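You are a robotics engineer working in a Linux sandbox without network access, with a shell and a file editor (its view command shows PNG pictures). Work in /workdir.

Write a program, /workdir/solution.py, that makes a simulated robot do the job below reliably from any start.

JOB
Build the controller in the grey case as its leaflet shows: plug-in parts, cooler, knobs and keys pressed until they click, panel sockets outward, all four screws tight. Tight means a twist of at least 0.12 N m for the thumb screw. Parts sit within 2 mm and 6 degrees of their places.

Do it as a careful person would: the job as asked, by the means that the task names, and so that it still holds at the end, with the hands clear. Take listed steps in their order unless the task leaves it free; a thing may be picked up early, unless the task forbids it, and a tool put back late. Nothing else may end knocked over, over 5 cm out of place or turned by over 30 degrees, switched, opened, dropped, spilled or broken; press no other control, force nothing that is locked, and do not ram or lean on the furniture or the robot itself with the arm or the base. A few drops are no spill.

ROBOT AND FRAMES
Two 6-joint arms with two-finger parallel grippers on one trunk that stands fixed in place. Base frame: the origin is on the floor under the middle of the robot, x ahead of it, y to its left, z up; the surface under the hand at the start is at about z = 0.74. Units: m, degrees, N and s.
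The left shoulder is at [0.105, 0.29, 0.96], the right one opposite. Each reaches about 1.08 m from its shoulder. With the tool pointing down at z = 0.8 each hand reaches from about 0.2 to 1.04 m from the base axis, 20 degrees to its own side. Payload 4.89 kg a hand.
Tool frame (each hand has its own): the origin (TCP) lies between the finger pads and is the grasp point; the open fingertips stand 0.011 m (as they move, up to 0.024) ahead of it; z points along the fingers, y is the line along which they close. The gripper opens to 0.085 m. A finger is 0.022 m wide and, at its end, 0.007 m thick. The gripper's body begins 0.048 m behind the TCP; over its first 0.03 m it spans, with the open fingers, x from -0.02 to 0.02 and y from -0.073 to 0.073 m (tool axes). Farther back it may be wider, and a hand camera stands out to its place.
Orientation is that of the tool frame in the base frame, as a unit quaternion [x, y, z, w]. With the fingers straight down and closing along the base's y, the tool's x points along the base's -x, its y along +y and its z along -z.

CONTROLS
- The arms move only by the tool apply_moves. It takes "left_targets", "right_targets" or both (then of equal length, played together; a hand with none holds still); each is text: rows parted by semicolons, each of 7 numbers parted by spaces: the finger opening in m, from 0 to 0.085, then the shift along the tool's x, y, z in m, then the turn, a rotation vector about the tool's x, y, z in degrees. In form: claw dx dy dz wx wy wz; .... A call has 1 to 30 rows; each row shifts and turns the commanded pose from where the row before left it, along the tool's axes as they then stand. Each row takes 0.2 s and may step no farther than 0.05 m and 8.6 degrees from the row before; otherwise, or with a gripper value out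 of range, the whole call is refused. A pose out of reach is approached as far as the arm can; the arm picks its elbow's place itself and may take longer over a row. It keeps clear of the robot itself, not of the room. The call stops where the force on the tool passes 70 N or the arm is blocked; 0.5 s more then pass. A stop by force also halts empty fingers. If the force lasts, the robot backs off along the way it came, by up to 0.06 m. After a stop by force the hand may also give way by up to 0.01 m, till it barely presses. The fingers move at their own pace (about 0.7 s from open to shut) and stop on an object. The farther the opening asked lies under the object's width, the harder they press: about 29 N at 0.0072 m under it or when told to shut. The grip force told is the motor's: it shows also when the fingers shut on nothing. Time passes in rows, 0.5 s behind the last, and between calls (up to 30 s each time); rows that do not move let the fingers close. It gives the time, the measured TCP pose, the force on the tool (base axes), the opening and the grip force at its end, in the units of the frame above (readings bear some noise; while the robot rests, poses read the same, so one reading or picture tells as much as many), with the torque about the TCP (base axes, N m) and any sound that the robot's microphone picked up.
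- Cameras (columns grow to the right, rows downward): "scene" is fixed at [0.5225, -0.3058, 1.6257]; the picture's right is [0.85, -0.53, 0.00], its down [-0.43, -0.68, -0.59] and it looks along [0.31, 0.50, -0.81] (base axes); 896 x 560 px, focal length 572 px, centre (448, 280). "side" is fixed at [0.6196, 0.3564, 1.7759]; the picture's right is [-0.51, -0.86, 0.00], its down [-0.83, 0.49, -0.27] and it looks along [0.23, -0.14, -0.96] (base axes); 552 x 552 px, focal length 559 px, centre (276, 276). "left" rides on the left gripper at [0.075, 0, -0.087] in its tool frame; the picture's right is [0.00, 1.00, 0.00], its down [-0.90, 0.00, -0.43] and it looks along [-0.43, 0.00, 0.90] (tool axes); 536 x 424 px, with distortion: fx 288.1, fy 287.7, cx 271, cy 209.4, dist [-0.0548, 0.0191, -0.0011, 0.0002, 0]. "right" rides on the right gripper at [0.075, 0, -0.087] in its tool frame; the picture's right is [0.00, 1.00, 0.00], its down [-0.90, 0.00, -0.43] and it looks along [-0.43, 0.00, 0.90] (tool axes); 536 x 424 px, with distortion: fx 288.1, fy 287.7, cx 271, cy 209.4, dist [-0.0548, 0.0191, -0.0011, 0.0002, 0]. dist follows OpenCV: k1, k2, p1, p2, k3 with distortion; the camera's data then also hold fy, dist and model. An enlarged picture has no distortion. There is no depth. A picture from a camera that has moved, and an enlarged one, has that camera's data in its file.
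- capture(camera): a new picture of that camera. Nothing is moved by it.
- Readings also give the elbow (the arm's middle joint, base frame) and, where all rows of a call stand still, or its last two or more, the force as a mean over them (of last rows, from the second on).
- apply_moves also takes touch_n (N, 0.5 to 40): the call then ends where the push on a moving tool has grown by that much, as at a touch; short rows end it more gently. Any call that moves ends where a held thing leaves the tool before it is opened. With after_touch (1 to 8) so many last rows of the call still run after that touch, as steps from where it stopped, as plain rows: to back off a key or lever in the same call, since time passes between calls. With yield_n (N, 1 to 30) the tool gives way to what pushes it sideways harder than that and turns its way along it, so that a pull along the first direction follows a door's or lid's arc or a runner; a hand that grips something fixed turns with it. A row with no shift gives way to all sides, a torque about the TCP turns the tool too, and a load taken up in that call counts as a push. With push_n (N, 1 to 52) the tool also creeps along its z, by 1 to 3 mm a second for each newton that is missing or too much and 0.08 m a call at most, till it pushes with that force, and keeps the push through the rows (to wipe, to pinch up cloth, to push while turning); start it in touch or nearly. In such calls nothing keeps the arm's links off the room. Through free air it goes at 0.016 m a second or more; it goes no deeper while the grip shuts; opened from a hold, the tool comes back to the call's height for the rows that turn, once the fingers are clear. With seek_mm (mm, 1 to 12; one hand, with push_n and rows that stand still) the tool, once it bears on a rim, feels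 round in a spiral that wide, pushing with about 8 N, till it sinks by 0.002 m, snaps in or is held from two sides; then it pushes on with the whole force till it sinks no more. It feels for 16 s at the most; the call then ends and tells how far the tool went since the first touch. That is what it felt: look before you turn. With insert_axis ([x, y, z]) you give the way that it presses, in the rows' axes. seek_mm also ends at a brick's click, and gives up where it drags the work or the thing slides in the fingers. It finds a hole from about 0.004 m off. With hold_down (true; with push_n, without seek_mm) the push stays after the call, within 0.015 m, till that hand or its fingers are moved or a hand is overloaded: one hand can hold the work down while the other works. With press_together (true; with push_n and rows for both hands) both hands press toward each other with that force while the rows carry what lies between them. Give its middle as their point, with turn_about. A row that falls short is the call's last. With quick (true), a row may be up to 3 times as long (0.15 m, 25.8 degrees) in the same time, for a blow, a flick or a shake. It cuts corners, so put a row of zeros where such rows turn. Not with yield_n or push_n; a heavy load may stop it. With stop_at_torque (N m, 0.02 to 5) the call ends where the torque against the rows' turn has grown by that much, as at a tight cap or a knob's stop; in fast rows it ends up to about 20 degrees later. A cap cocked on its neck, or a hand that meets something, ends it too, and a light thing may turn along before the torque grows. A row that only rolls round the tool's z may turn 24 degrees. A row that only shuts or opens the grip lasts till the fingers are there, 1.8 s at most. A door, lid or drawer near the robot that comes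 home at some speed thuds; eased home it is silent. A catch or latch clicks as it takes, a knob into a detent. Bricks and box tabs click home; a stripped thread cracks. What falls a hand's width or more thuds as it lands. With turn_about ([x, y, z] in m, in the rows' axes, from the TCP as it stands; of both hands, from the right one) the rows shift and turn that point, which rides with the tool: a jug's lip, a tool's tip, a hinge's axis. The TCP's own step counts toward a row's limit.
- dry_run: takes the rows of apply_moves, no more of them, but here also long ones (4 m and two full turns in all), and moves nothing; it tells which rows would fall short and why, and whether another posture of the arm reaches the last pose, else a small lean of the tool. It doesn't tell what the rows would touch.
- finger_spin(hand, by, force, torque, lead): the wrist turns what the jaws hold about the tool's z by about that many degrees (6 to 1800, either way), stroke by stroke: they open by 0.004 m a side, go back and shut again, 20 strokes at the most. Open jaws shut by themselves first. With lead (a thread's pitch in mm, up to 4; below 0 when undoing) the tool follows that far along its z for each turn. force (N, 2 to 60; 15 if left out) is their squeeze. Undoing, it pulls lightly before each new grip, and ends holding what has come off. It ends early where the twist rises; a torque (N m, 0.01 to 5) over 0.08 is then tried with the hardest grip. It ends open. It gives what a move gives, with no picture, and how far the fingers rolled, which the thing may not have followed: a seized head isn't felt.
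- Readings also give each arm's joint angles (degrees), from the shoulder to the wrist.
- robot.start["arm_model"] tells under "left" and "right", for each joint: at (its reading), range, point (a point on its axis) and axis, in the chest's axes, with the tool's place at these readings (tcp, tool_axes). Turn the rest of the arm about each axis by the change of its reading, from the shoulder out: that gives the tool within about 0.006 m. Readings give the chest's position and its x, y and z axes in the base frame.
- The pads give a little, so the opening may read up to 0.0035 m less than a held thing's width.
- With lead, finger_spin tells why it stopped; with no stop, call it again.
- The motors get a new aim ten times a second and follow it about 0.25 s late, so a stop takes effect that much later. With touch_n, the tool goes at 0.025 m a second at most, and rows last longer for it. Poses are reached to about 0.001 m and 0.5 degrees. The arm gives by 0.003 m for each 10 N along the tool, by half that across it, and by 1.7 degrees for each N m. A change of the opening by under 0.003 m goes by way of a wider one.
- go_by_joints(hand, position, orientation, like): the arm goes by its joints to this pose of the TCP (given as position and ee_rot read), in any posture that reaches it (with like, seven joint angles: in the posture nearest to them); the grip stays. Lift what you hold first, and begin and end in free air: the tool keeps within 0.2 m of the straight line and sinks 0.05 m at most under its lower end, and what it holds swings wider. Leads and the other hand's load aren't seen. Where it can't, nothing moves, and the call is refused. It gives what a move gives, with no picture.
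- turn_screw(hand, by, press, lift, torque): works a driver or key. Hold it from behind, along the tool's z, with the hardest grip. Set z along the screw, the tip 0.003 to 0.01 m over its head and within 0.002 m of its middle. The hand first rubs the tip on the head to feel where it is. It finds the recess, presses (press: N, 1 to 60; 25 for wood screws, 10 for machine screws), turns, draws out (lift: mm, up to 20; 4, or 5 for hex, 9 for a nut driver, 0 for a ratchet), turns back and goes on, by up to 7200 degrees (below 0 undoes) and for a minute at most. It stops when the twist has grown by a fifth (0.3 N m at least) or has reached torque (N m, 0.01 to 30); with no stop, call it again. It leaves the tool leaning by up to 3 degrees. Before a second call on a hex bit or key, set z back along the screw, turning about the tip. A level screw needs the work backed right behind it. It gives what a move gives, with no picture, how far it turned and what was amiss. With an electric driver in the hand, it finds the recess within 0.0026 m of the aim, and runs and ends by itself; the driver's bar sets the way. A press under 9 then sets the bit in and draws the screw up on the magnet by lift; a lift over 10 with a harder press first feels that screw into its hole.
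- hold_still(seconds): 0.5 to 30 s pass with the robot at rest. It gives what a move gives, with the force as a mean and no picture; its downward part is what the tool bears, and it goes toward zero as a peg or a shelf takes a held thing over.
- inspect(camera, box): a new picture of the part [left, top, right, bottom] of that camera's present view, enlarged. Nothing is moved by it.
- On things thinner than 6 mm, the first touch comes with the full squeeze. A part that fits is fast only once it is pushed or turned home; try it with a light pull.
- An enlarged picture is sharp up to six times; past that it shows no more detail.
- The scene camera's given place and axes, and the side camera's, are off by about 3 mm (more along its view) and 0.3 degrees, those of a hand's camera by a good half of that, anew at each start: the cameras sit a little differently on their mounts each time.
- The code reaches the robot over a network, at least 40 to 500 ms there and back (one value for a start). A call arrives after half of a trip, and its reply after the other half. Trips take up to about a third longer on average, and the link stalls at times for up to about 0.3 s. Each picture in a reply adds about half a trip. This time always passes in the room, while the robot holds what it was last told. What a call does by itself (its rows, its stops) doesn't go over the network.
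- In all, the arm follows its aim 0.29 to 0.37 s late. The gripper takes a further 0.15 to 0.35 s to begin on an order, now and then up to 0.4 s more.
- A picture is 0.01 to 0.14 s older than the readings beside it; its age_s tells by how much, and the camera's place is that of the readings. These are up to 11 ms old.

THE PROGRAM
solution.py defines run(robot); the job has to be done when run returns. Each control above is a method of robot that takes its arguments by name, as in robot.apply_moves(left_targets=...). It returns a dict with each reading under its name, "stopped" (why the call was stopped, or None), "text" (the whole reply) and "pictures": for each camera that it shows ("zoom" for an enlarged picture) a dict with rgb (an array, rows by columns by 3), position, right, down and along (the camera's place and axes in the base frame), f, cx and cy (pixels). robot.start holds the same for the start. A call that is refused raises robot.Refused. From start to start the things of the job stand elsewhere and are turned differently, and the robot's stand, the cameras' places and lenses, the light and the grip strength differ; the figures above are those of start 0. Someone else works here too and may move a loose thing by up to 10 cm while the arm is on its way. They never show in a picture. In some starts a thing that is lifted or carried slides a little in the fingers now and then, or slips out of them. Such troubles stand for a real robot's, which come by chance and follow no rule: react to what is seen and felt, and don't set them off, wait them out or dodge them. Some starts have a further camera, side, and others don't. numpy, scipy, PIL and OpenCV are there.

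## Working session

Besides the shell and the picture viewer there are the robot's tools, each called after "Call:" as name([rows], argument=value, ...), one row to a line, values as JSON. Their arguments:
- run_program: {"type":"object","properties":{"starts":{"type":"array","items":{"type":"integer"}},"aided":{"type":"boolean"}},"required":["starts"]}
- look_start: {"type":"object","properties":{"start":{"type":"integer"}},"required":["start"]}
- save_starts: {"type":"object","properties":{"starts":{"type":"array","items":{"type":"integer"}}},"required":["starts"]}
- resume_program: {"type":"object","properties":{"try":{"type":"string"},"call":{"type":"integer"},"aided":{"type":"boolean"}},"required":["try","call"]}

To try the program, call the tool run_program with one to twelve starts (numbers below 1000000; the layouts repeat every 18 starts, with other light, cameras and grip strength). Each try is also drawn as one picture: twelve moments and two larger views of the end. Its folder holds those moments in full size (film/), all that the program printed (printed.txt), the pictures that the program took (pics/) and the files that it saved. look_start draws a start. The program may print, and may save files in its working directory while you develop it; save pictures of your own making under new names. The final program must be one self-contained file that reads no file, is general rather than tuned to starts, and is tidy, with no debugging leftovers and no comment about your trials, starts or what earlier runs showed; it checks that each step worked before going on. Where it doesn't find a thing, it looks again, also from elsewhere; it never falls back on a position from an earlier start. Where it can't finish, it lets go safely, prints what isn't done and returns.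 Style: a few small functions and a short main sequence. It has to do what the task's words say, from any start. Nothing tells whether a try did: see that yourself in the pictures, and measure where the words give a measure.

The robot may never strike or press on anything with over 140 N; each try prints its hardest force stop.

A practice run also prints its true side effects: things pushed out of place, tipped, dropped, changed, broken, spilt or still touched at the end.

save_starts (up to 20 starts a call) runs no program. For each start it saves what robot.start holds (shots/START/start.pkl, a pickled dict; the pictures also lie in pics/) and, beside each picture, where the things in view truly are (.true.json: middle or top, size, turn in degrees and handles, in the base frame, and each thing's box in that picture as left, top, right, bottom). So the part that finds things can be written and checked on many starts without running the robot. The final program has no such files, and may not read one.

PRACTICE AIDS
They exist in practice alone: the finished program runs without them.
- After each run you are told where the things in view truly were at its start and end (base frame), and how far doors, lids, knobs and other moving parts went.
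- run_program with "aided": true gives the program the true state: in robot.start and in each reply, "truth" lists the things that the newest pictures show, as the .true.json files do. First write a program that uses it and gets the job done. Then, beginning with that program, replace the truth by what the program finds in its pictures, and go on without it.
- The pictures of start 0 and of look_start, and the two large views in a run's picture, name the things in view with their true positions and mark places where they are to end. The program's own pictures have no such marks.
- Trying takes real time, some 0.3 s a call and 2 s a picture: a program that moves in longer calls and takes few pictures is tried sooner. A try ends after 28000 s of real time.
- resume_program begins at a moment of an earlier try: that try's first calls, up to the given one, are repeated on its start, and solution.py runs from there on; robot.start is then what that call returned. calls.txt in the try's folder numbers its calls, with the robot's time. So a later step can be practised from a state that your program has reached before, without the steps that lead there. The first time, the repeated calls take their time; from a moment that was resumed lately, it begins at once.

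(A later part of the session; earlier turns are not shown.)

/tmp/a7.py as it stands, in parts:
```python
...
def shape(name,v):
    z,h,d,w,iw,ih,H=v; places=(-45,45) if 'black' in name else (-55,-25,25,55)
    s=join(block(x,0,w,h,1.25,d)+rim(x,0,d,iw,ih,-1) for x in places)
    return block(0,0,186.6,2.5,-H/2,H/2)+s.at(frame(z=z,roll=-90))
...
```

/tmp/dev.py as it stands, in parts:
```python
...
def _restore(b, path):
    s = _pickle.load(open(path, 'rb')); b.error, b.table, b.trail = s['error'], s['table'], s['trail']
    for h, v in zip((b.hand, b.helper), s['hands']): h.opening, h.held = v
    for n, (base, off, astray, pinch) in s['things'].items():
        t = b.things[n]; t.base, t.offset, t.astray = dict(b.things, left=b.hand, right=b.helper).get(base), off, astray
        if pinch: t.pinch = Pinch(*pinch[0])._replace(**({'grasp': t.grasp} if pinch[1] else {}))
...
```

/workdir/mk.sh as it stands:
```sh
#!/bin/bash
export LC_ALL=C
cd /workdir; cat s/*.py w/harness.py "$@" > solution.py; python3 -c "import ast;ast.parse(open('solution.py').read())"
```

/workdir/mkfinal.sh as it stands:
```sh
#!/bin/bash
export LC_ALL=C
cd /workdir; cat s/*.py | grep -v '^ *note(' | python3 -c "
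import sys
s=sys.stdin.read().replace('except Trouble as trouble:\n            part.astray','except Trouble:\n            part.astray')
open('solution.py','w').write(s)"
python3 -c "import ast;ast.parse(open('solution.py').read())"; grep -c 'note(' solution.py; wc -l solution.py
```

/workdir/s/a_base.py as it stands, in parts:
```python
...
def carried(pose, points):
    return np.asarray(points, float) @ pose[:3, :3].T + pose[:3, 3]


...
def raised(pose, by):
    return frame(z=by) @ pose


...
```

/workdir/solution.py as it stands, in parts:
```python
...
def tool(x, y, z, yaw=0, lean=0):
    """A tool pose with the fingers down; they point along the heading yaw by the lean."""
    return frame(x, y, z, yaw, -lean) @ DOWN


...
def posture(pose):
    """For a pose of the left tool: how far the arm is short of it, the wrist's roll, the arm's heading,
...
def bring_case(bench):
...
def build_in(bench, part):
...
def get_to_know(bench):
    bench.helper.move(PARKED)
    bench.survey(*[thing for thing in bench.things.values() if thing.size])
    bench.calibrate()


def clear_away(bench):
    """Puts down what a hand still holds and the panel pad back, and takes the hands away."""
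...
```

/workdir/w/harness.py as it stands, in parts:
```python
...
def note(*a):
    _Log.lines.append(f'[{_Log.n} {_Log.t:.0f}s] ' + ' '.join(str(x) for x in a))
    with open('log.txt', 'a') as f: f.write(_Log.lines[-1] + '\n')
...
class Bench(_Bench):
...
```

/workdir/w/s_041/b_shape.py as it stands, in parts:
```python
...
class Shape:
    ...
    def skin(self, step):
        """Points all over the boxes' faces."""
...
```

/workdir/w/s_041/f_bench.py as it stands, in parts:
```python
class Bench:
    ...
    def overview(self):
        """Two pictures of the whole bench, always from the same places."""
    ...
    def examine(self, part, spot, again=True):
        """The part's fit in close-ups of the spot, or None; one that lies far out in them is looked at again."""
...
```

```bash
cd /workdir && cut -c1-150 runs/041_start125/calls.txt | sed -n 60,135p; sed -n 1,39p s/f_bench.py; grep -n "def get_to_know" -A25 s/*.py | cut -d- -f3-; grep -n "def locate" -A45 s/f_bench.py
```

```text
60 143.9 s inspect
61 147.4 s apply_moves
62 148.9 s apply_moves
63 149.4 s inspect
64 154.2 s apply_moves
65 154.6 s inspect
66 155.3 s inspect
67 156.8 s apply_moves
68 158.1 s apply_moves
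69 159.5 s apply_moves
70 160.9 s apply_moves
71 162.2 s apply_moves
72 164.4 s apply_moves
73 166.4 s apply_moves
74 166.9 s inspect
75 168.9 s apply_moves
76 172.5 s apply_moves
77 174.1 s apply_moves
78 175.4 s apply_moves
79 180.3 s apply_moves
80 181.9 s apply_moves
81 182.3 s inspect
82 185.9 s apply_moves
83 187.4 s apply_moves
84 187.8 s inspect
85 196.2 s apply_moves
86 196.6 s inspect
87 199.6 s apply_moves
88 200.0 s inspect
89 204.6 s apply_moves
90 205.1 s inspect
91 209.6 s apply_moves
92 210.1 s inspect
93 213.6 s apply_moves
94 214.1 s inspect
95 227.3 s apply_moves
96 229.0 s apply_moves
97 229.6 s inspect
98 232.5 s apply_moves
99 233.0 s inspect
100 237.6 s apply_moves
101 238.2 s inspect
102 242.7 s apply_moves
103 243.2 s inspect
104 246.7 s apply_moves
105 247.2 s inspect
106 259.6 s apply_moves
107 261.9 s apply_moves
108 262.4 s inspect
109 265.4 s apply_moves
110 265.8 s inspect
111 270.4 s apply_moves
112 270.9 s inspect
113 275.4 s apply_moves
114 275.9 s inspect
115 279.4 s apply_moves
116 279.9 s inspect
117 291.0 s apply_moves
118 291.4 s inspect
119 301.0 s apply_moves
120 302.3 s apply_moves
121 303.6 s apply_moves
122 304.9 s apply_moves
123 306.4 s apply_moves
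124 309.6 s apply_moves
125 311.3 s apply_moves
126 311.7 s inspect
127 313.8 s apply_moves
128 318.3 s apply_moves
129 319.8 s apply_moves
130 321.4 s apply_moves
131 323.0 s apply_moves
132 324.5 s apply_moves
133 326.0 s apply_moves
134 327.5 s apply_moves
135 329.0 s apply_moves


class Bench:
    """The two hands and what is known about the things in front of them."""

    def __init__(self, robot):
        self.robot, self.things = robot, make_things()
        self.hand, self.helper = Hand(robot, 'left'), Hand(robot, 'right')
        self.parts = [thing for thing in self.things.values() if isinstance(thing, Part)]
        self.error, self.table = np.zeros(7), TABLE
        self.overviews, self.trail, self.misses = [], [], []

    def whole(self, thing):
        """The thing's shape with all that is on it."""
        return thing.shape + join(self.whole(t).at(t.offset) for t in self.things.values() if t.base is thing)

    def around(self, thing):
        """All else that may hide the thing."""
        return join(Shape(boxes=t.shape.boxes).at(t.pose) for t in self.things.values()
                    if t is not thing and t.root.offset is not None)

    def relief(self, part, fixed=False):
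        """The relief of all but the part; if fixed, also without the parts that stand loose."""
        return Relief(join(t.shape.at(t.pose) for t in self.things.values() if t is not part and not
                           (fixed and t in self.parts and t.base is not t.host)), self.table)

    def picture(self, points=None):
        """A picture of the hand's camera, enlarged to those of the points that are in view."""
        low, high = np.zeros(2), np.array([536, 424])
        if points is not None:
            seen = carried(inv(self.hand.at @ MOUNT), points)
            pixels = seen[:, :2] / np.maximum(seen[:, 2:], 1) * 288 + (271, 209)
            pixels = np.clip(pixels, 0, (536, 330))
            half = high / 2 * np.clip(max((np.ptp(pixels, axis=0) + 30) / high), 0.45, 1)
            middle = np.clip((pixels.min(0) + pixels.max(0)) / 2, half, high - half)
            low, high = middle - half, middle + half
        reply = self.robot.inspect(camera='left', box=[int(v) for v in (*low, *high)])
        return Picture(reply['pictures']['zoom'], self.hand.gap)

s/h_run.py:3:def get_to_know(bench):
    bench.helper.move(PARKED)
    bench.survey(*[thing for thing in bench.things.values() if thing.size])
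    bench.calibrate()


def clear_away(bench):
    """Puts down what a hand still holds and the panel pad back, and takes the hands away."""
    for part in bench.parts:
        if part.base is bench.helper and bench.helper.held:
            pick_up(bench, part)
        if part.base is bench.hand and bench.hand.held:
            put_down(bench, part)
    return_panel_pad(bench)
    bench.travel(tool(600, 480, bench.table + 300), 85)


def run(robot):
    bench = Bench(robot)
    before = {'board': [get_to_know, bring_case], 'power brick': [bring_parts_pad],
              'black panel': [bring_case, bring_panel_pad]}
    try:
        for part in bench.parts:
            for step in before.get(part.name, []):
                insist(step, bench)
            build_in(bench, part)
170:    def locate(self, part):
171-        """Looks over the bench, then closely at one spot after the other till it has the part's pose."""
172-        part.base, part.offset, now, fits = None, part.pose, self.overview(), []
173-        self.find([thing for thing in self.things.values() if thing.size and thing not in self.parts], list(now.values()))
174-        for i, spot in enumerate(self.likely_spots(part, now)):
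175-            fits += filter(None, [self.examine(part, spot)])
176-            best = max(fits, key=lambda found: found.share, default=None)
177-            if best and best.share > max(0.64 - 0.025 * i, 0.5):
178-                sunk = self.table - carried(best.pose, part.shape.skin(20))[:, 2].min()
179-                part.offset, part.found_in = raised(best.pose, max(0, sunk - 0.3)), now
180-                return
181-        raise DeadEnd(f'the {part.name} is nowhere to be seen')
182-
183-
184-def viewpoint(point, yaw, lean, distance):
185-    """The tool's pose whose camera looks at the point from this distance."""
186-    pose = tool(0, 0, 0, yaw, lean)
187-    return frame(*(point - carried(pose @ MOUNT, (0, 0, distance)))) @ pose
```

```bash
cd /workdir && cat w/harness.py; cat > w/t21.py <<'EOF'


def test(robot):
    bench = Bench(robot)
    get_to_know(bench)
    bring_case(bench)
    for part in bench.parts[:2]:
        note('PART', part.name)
        build_in(bench, part)
    clear_away(bench)
EOF
./mk.sh w/t21.py; python - <<'EOF'
import solution as S, numpy as np
print(S.posture(S.tool(582.9,460.5,1031.4)))
print(S.posture(S.tool(618,341,837,0,79.5)))
for x in (550,650,750,850):
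    print([round(S.posture(S.tool(x,340,770,0,l)).pitch) for l in (-30,0,30,60,90)])
EOF
```

```text
# ---- development harness
import time as _time, pickle as _pickle, sys as _sys
np.set_printoptions(precision=2, suppress=True, linewidth=220)
class _Log:
    n = 0; t = 0; lines = []; robot = None; pic = 0; bench = None; truth = None
def note(*a):
    _Log.lines.append(f'[{_Log.n} {_Log.t:.0f}s] ' + ' '.join(str(x) for x in a))
    with open('log.txt', 'a') as f: f.write(_Log.lines[-1] + '\n')
class _Proxy:
    def __init__(s, r): s._r = r; s.start = r.start; s.Refused = r.Refused
    def __getattr__(s, name):
        def call(**kw):
            r = getattr(s._r, name)(**kw); _Log.n += 1; _Log.t = r.get('time', _Log.t); _Log.truth = r.get('truth') or _Log.truth
            if 'left_position' in r:
                extra = [l[:500] for l in r['text'].split('\n') if l and not l.startswith(('left_', 'right_', 'time', 'chest', 'left joints', 'right joints'))]
                opts = {k: v for k, v in kw.items() if 'targets' not in k}
                rows = kw.get('left_targets', kw.get('right_targets', '')).count(';') + 1
                note('   .', name[:6], rows, opts or '', np.array(r['left_position']) * 1e3, 'f', np.array(r['left_ft_force']), f"g {r['left_finger_gap']*1e3:.1f}/{r['left_grasp_force']:.0f}", *(['R', np.array(r['right_position']) * 1e3, np.array(r['right_ft_force'])] if 'right_targets' in kw else []), *extra)
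            return r
        return call
_play = play
def play(paths, **o):
    ok = _play(paths, **o); h = _Log.bench.hand
    if h in paths and ok and 'push_n' not in o: note('      e', between(paths[h][-1], h.at), len(paths[h]))
    return ok
_fit = fit
def fit(pictures, shape, pose, error, around=Shape(), *a, **kw):
    out = _fit(pictures, shape, pose, error, around, *a, **kw)
    who = _sys._getframe(1).f_code.co_name
    if who not in ('<listcomp>', 'best'): note('  fit', who, between(pose, out[0]), f'{out[2]:.2f}', out[1] if who == 'calibrate' else '')
    if who == '<listcomp>' or who == 'best': return out
    p = pictures[-1]; im = np.clip(p.image[..., ::-1], 0, 255).astype(np.uint8).copy(); S = shape.at(out[0]); S = Shape(S.facing(p.pose[:3, 3]), S.boxes); k = p.shows(S.edges[:, :3], out[1], around + S)
    if k.any():
        o, h = peaks(profiles(p, shape, out[0], out[1], around, 3)[0])
        for u, oo, hh in zip(p.project(S.edges[k, :3], out[1]), o, h): cv2.circle(im, (int(u[0] * 8), int(u[1] * 8)), 9, (0, 255, 0) if abs(oo) < 1 and hh > 3 else (0, 0, 255), -1, cv2.LINE_AA, 3)
    cv2.imwrite(f'fit{_Log.n:04d}_{who}.jpg', im)
    return out
_best_fit = best_fit
def best_fit(pictures, part, guesses, error, around, accept):
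    t0 = _time.time(); out = _best_fit(pictures, part, guesses, error, around, accept); ims = []
    for p in pictures:
        im = np.clip(p.image[..., ::-1], 0, 255).astype(np.uint8).copy()
        if out:
            S = part.shape.at(out.pose); E = S.facing(p.pose[:3, 3]); E = E[p.shows(E[:, :3], error, around + S)]
            for u in p.project(E[:, :3], error): cv2.circle(im, (int(u[0] * 8), int(u[1] * 8)), 10, (0, 255, 0), -1, cv2.LINE_AA, 3)
        ims.append(im)
    cv2.imwrite(f'loc{_Log.n:04d}.jpg', np.hstack(ims))
    c = out and carried(out.pose, part.shape.bounds()[0]); T = _Log.truth and (_Log.truth['things'] if isinstance(_Log.truth, dict) else _Log.truth)
    tr = out and T and min(T, key=lambda t: norm(np.array(t['centre']) * 1e3 - c))
    note('SIGHT', part.name, out and (round(float(out.share), 2), out.count, c, round(np.degrees(np.arccos(out.pose[2, 2])))), tr and (tr['name'], round(norm(np.array(tr['centre']) * 1e3 - c), 1), tr.get('tilt')))
    return out
def _state(b):
    return dict(things={n: (getattr(t.base, 'name', getattr(t.base, 'side', None)), t.offset, getattr(t, 'astray', 0), getattr(t, 'pinch', None) and (tuple(t.pinch), t.pinch.grasp is t.grasp)) for n, t in b.things.items()}, error=b.error, table=b.table, misses=b.misses,
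                hands=[(h.opening, h.held) for h in (b.hand, b.helper)], trail=b.trail)
def _restore(b, path):
    s = _pickle.load(open(path, 'rb')); b.error, b.table, b.trail = s['error'], s['table'], s['trail']
    for h, v in zip((b.hand, b.helper), s['hands']): h.opening, h.held = v
    for n, (base, off, astray, pinch) in s['things'].items():
        t = b.things[n]; t.base, t.offset, t.astray = dict(b.things, left=b.hand, right=b.helper).get(base), off, astray
        if pinch: t.pinch = Pinch(*pinch[0])._replace(**({'grasp': t.grasp} if pinch[1] else {}))
def _traced(f):
    def g(bench, *a, **k):
        note('==', f.__name__, *[x.name for x in a if hasattr(x, 'name')])
        with open(f'state{_Log.n:04d}.pkl', 'wb') as o: _pickle.dump(_state(bench), o)
        return f(bench, *a, **k)
    return g
for _n in ('pick_up', 'place', 'slide', 'bring_panel_pad', 'build_in', 'put_down', 'hand_over', 'drag'):
    if _n in globals(): globals()[_n] = _traced(globals()[_n])
_Bench = Bench
class Bench(_Bench):
    def __init__(s, robot): _Bench.__init__(s, robot); _Log.bench = s
_run = run
def run(robot):
    t0 = _time.time()
    try: globals().get('test', _run)(_Proxy(robot))
    except Exception:
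        import traceback; note('CRASH', traceback.format_exc()); print(traceback.format_exc()[-600:])
    note('real', round(_time.time() - t0))
Posture(short=np.float64(-298.27200443783374), roll=np.float64(-19.231961299292077), pitch=np.float64(106.36860290793986), heading=np.float64(19.231961299292077), forearm=array([ 444.34,  554.08, 1273.4 ]), bend=np.float64(1.0))
Posture(short=np.float64(-478.3749647112429), roll=np.float64(-1.8627221036337758), pitch=np.float64(272.6024231068905), heading=np.float64(10.118588243404073), forearm=array([338.3 , 469.67, 782.83]), bend=np.float64(0.9849667147887805))
[106, 149, 204, 265, 300]
[96, 141, 192, 246, 282]
[84, 132, 182, 231, 267]
[55, 120, 171, 218, 252]
```

Call:
run_program(starts=[125])

```text
start 125: the program ran to its end; ended at 228 s after 95 calls; force stops 0; side effects: none; picture: runs/043_start125/film.png
truly, at the start (base frame, m): controller case middle [0.851, 0.182, 0.764], turned -112.0 degrees; main board middle [0.711, 0.428, 0.78], turned -78.0 degrees; case fan middle [0.97, 0.371, 0.763], turned -95.0 degrees; input panel middle [0.909, -0.095, 0.764], turned -89.0 degrees; output panel middle [0.953, -0.094, 0.764], turned -89.0 degrees; controller cover middle [0.7, -0.086, 0.764], turned -91.0 degrees; plug-in relay middle [0.924, 0.471, 0.761], turned -5.0 degrees; power brick middle [0.92, 0.423, 0.759], turned -95.0 degrees; radio card middle [0.978, 0.467, 0.761], turned -95.0 degrees; input card middle [0.974, 0.419, 0.761], turned 85.0 degrees; backup battery middle [0.916, 0.375, 0.762], turned -95.0 degrees; processor cooler middle [0.866, 0.466, 0.764], turned -95.0 degrees; key cap middle [0.861, 0.414, 0.759], turned -95.0 degrees; key cap middle [0.858, 0.376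, 0.759], turned -95.0 degrees; thumb screw middle [0.859, -0.008, 0.754], turned -89.0 degrees; thumb screw middle [0.859, -0.042, 0.754], turned -89.0 degrees
truly, at the end (base frame, m): controller case middle [0.677, 0.175, 0.764], turned -94.0 degrees; main board middle [0.677, 0.176, 0.777], turned -94.0 degrees; case fan middle [0.97, 0.371, 0.763], turned -95.0 degrees; input panel middle [0.909, -0.095, 0.764], turned -89.0 degrees; output panel middle [0.953, -0.094, 0.764], turned -89.0 degrees; controller cover middle [0.7, -0.086, 0.764], turned -91.0 degrees; plug-in relay middle [0.924, 0.471, 0.761], turned -5.0 degrees; power brick middle [0.92, 0.423, 0.759], turned -95.0 degrees; radio card middle [0.978, 0.467, 0.761], turned -95.0 degrees; input card middle [0.974, 0.419, 0.761], turned 85.0 degrees; backup battery middle [0.705, 0.12, 0.77], turned -93.0 degrees; processor cooler middle [0.866, 0.466, 0.764], turned -95.0 degrees; key cap middle [0.861, 0.414, 0.759], turned -95.0 degrees; key cap middle [0.858, 0.376, 0.759], turned -95.0 degrees; thumb screw middle [0.859, -0.008, 0.754], turned -89.0 degrees; thumb screw middle [0.859, -0.042, 0.754], turned -89.0 degrees
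```

```bash
cd /workdir; grep -E "==|TROUBLE|plan|SIGHT|CRASH|PART|down|light|hard|top|real|reach" runs/043_start125/log.txt | cut -c1-420 | tail -50
```

```text
[17 44s] == slide case
[26 72s] PART board
[26 72s] == build_in board
[32 84s] == pick_up board
[42 103s] == place board
[53 125s] light [ 0.31 -0.63 -6.79  0.01 -0.13  0.17] 0
[61 160s] top [ 0.99  1.23 -0.73  0.12  0.34  0.39]
[62 162s] PART battery
[62 162s] == build_in battery
[68 173s] == pick_up battery
[77 189s] == place battery
[90 214s] light [-0.06 -0.6  -3.5   0.34  0.02  0.  ] 0
[92 220s] hard 15 [-0.04 -0.3  -0.6   0.23  0.03  0.  ] 1
[95 228s] real 290
```

```bash
cd /workdir && cat w/t19.py; sed -n 146,169p s/f_bench.py; cat > w/t22.py <<'EOF'


def test(robot):
    bench = Bench(robot)
    _restore(bench, '/workdir/runs/043_start125/state0068.pkl')
    part = bench.things['battery']
    part.astray = True
    T = robot.start['truth']; T = T['things'] if isinstance(T, dict) else T
    spot = [np.array(t['centre'][:2]) * 1e3 for t in T if 'battery' in t['name']]
    note('spot', spot)
    _locate = bench.locate
    def first(part):
        part.base, part.offset = None, part.pose
        now = bench.overview(); bench.overviews.append(now)
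        best = bench.examine(part, spot[0])
        sunk = bench.table - carried(best.pose, part.shape.skin(20))[:, 2].min()
        part.offset, part.found_in = raised(best.pose, max(0, sunk - 0.3)), now
        bench.locate = _locate
    bench.locate = first
    bench.overview_ = bench.overview
    build_in(bench, part)
    clear_away(bench)
EOF
./mk.sh w/t22.py; ls runs/043_start125/state*
```

```text
_first = test
def test(robot):
    _first(robot)
    b = _Log.bench; h = b.hand; part = b.things['screw 4']
    pick_up(b, part); seat = part.seat
    for dx, dy in (2.2, 0), (0, 2.2), (-1.8, -1.8):
        part.seat = frame(dx, dy) @ seat; note('== TRIAL', dx, dy)
        try: insert(b, part)
        except Trouble as t: note('TROUBLE', t)
        h.move(raised(h.aim, 30), step=5)
    part.seat = seat
    place(b, part)
    for part in b.parts[-4:]: build_in(b, part)
    clear_away(b)
            return np.maximum(*[change(before[y], now[y], self.error, levels) for y in now])

        home, (middle, radius) = part.home_pose[:2, 3], part.shape.bounds()
        yield carried(part.pose, middle)[:2]
        levels = self.relief(part, fixed=True).under(PLAN).clip(self.table).ravel() + 8
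        distance = norm(PLAN - home, axis=2)
        if part.found_in:
            yield from itertools.islice(hot_spots(changed(part.found_in), radius), 4)
        for heat in map(changed, self.overviews[::-1]):
            if part.pinch or heat[distance < radius].mean() > 0.5:
                break
        yield from itertools.islice(hot_spots(heat * np.exp(-distance / 600), radius), 7)
        ring = np.reshape(np.meshgrid(*[np.arange(-2, 3) * (40 + 0.5 * radius)] * 2), (2, -1)).T
        yield from (home + step for step in sorted(ring, key=norm) if norm(step) < 115)

    def examine(self, part, spot, again=True):
        """The part's fit in close-ups of the spot, or None; one that lies far out in them is looked at again."""
        middle, radius = part.shape.bounds()
        level = np.clip(self.relief(part, fixed=True).under(spot), self.table, self.table + 52)
        found = sight(self.close_ups(np.r_[spot, level + 10], 28 + 1.1 * radius), self, part, spot)
        if again and found and 0.45 < found.share < 0.8 and norm(carried(found.pose, middle)[:2] - spot) > 20:
            return self.examine(part, carried(found.pose, middle)[:2], False)
        return found

runs/043_start125/state0017.pkl
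runs/043_start125/state0026.pkl
runs/043_start125/state0032.pkl
runs/043_start125/state0042.pkl
runs/043_start125/state0062.pkl
runs/043_start125/state0068.pkl
runs/043_start125/state0077.pkl
```

Call:
resume_program(try="041_start125", call=115, aided=true)

```text
start 125: the program ran to its end; ended at 491 s after 94 calls; force stops 0; side effects: none; picture: runs/044_start125/film.png
truly, at the start (base frame, m): controller case middle [0.851, 0.182, 0.764], turned -112.0 degrees; main board middle [0.711, 0.428, 0.78], turned -78.0 degrees; case fan middle [0.97, 0.371, 0.763], turned -95.0 degrees; input panel middle [0.909, -0.095, 0.764], turned -89.0 degrees; output panel middle [0.953, -0.094, 0.764], turned -89.0 degrees; controller cover middle [0.7, -0.086, 0.764], turned -91.0 degrees; plug-in relay middle [0.924, 0.471, 0.761], turned -5.0 degrees; power brick middle [0.92, 0.423, 0.759], turned -95.0 degrees; radio card middle [0.978, 0.467, 0.761], turned -95.0 degrees; input card middle [0.974, 0.419, 0.761], turned 85.0 degrees; backup battery middle [0.916, 0.375, 0.762], turned -95.0 degrees; processor cooler middle [0.866, 0.466, 0.764], turned -95.0 degrees; key cap middle [0.861, 0.414, 0.759], turned -95.0 degrees; key cap middle [0.858, 0.376, 0.759], turned -95.0 degrees; thumb screw middle [0.859, -0.008, 0.754], turned -89.0 degrees; thumb screw middle [0.859, -0.042, 0.754], turned -89.0 degrees
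truly, at the end (base frame, m): controller case middle [0.682, 0.177, 0.764], turned -91.0 degrees; main board middle [0.682, 0.177, 0.777], turned -91.0 degrees; case fan middle [0.97, 0.371, 0.763], turned -95.0 degrees; input panel middle [0.909, -0.095, 0.764], turned -89.0 degrees; output panel middle [0.953, -0.094, 0.764], turned -89.0 degrees; controller cover middle [0.7, -0.086, 0.764], turned -91.0 degrees; plug-in relay middle [0.924, 0.471, 0.761], turned -5.0 degrees; power brick middle [0.92, 0.423, 0.759], turned -95.0 degrees; radio card middle [0.978, 0.467, 0.761], turned -95.0 degrees; input card middle [0.974, 0.419, 0.761], turned 85.0 degrees; backup battery middle [0.714, 0.123, 0.77], turned -90.0 degrees; processor cooler middle [0.866, 0.466, 0.764], turned -95.0 degrees; key cap middle [0.861, 0.414, 0.759], turned -95.0 degrees; key cap middle [0.858, 0.376, 0.759], turned -95.0 degrees; thumb screw middle [0.859, -0.008, 0.754], turned -89.0 degrees; thumb screw middle [0.859, -0.042, 0.754], turned -89.0 degrees
```

```bash
cd /workdir; grep -E "==|TROUBLE|plan|SIGHT|CRASH|PART|down|light|hard|top|real|reach|spot" runs/044_start125/log.txt | cut -c1-460 | tail -50
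```

```text
[0 0s] spot [array([822., 219.])]
[0 0s] == build_in battery
[7 296s] == pick_up battery
[23 326s] SIGHT battery (0.91, 470, array([822.56, 220.  , 747.5 ]), 90) ('backup battery', np.float64(1.3), 90)
[25 338s] plan [837.8  221.31 747.62] 0.01 (29, 63, np.float64(-0.97), (array([635., 342., 770.]), np.float64(1.0), array([ 0.84, -0.48, -0.26]), Posture(short=np.float64(-446.02547228326125), roll=np.float64(-23.948669712519038), pitch=np.float64(258.77351576083623), heading=np.float64(29.769724814782936), forearm=array([307.97, 561.84, 731.25]), bend=np.float64(0.5509041891651817))))
[33 358s] == put_down battery
[47 382s]    . apply_ 8 {'touch_n': 4} [618.9 352.6 759.3] f [ 0.5  0.3 -1. ] g 28.5/44 stopped in row 8 (left hand): the force on the tool changed by as much as was asked; the commanded pose now lies on the row's line, as far along as the tool got
[47 382s] down 2.0 [0.42 0.32 0.95]
[49 385s] == pick_up battery
[65 423s] SIGHT battery (0.88, 368, array([635.32, 343.85, 755.51]), 0) ('backup battery', np.float64(1.0), 0)
[67 435s] plan [635.26 343.74 770.81] 1.0 (29, 665, np.float64(-1.0), (array([918., 376., 778.]), np.float64(1.0), array([ 0.,  0., -1.]), Posture(short=np.float64(-60.82612776404392), roll=np.float64(-10.336122459916187), pitch=np.float64(109.00829404345355), heading=np.float64(6.045915077228254), forearm=array([ 803.97,  498.8 , 1027.55]), bend=np.float64(1.0))))
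[76 452s] == place battery
[89 477s] light [ 0.39 -0.79 -3.64  0.    0.2   0.31] 0
[91 483s] hard 15 [ 0.29 -0.59 -0.84 -0.11  0.2   0.31] 1
[94 491s] real 312
```

```bash
cd /workdir && ./mkfinal.sh; cp solution.py w/final_045.py; rm -rf w/s_045; cp -r s w/s_045; python -c "import solution"; diff w/final_041.py solution.py
```

```text
0
1628 solution.py
89c89
< Posture = namedtuple('Posture', 'short roll heading forearm bend')
---
> Posture = namedtuple('Posture', 'short roll pitch heading forearm bend')
93c93
<     """For a pose of the left tool: how far the arm is short of it, the wrist's roll, the arm's heading,
---
>     """For a pose of the left tool: how far the arm is short of it, the wrist's roll and pitch, the arm's heading,
102c102,105
<     return Posture(norm(end) - 812, np.degrees(roll), np.degrees(turn), SHOULDER + end, bend)
---
>     elbow_up = np.arccos(np.clip((end @ end + 392 ** 2 - 425 ** 2) / (2 * 392 * norm(end)), -1, 1))
>     lean = np.arctan2(np.cross(pose[:3, 2], across)[2], -pose[2, 2])
>     pitch = np.arccos(end[2] / norm(end)) + elbow_up + lean
>     return Posture(norm(end) - 812, *np.degrees([roll, pitch, turn]), SHOULDER + end, bend)
786c789
<         return (arm.short < -3 and abs(arm.roll) < 168 and arm.bend > 0.55 and
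---
>         return (arm.short < -3 and abs(arm.roll) < 168 and arm.pitch < 262 and arm.bend > 0.55 and
1012c1015
< Pinch = namedtuple('Pinch', 'grasp width opening worth rest handed', defaults=[0, None, False])
---
> Pinch = namedtuple('Pinch', 'grasp width opening worth rests handed', defaults=[0, (), False])
1019c1022
<     skin, middle = part.shape.skin(1.2), part.shape.bounds()[0]
---
>     skin, middle, lying = part.shape.skin(1.2), part.shape.bounds()[0], [part.pose]
1040c1043
<                         yield Pinch(grasp @ side, high - low, high - low + room, worth)
---
>                         yield Pinch(grasp @ side, high - low, high - low + room, worth, lying)
1057c1060
<     return Pinch(part.grasp, part.width, part.width + 7, rest=part.home_pose)
---
>     return Pinch(part.grasp, part.width, part.width + 7, rests=[part.home_pose])
1092c1095
<                 return pinch._replace(rest=rest)
---
>                 return pinch._replace(rests=[rest, *pinch.rests])
1119,1120c1122
<     handed = next((pinch._replace(rest=part.pose, handed=True) for pinch in options
<                    if pinch.worth > 15 and leaves_an_end(part, pinch)), None)
---
>     handed = next((pinch._replace(handed=True) for pinch in options if pinch.worth > 15 and leaves_an_end(part, pinch)), None)
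1337,1338c1339,1341
<     """Lowers the part to its resting place, feeling for the pocket if it has one."""
<     hand, rest = bench.hand, part.pinch.rest
---
>     """Lowers the part to its resting place, feeling for a pocket there; a second try takes it back to where it lay."""
>     hand, rest = bench.hand, part.pinch.rests[0]
>     part.pinch = part.pinch._replace(rests=part.pinch.rests[-1:])
```

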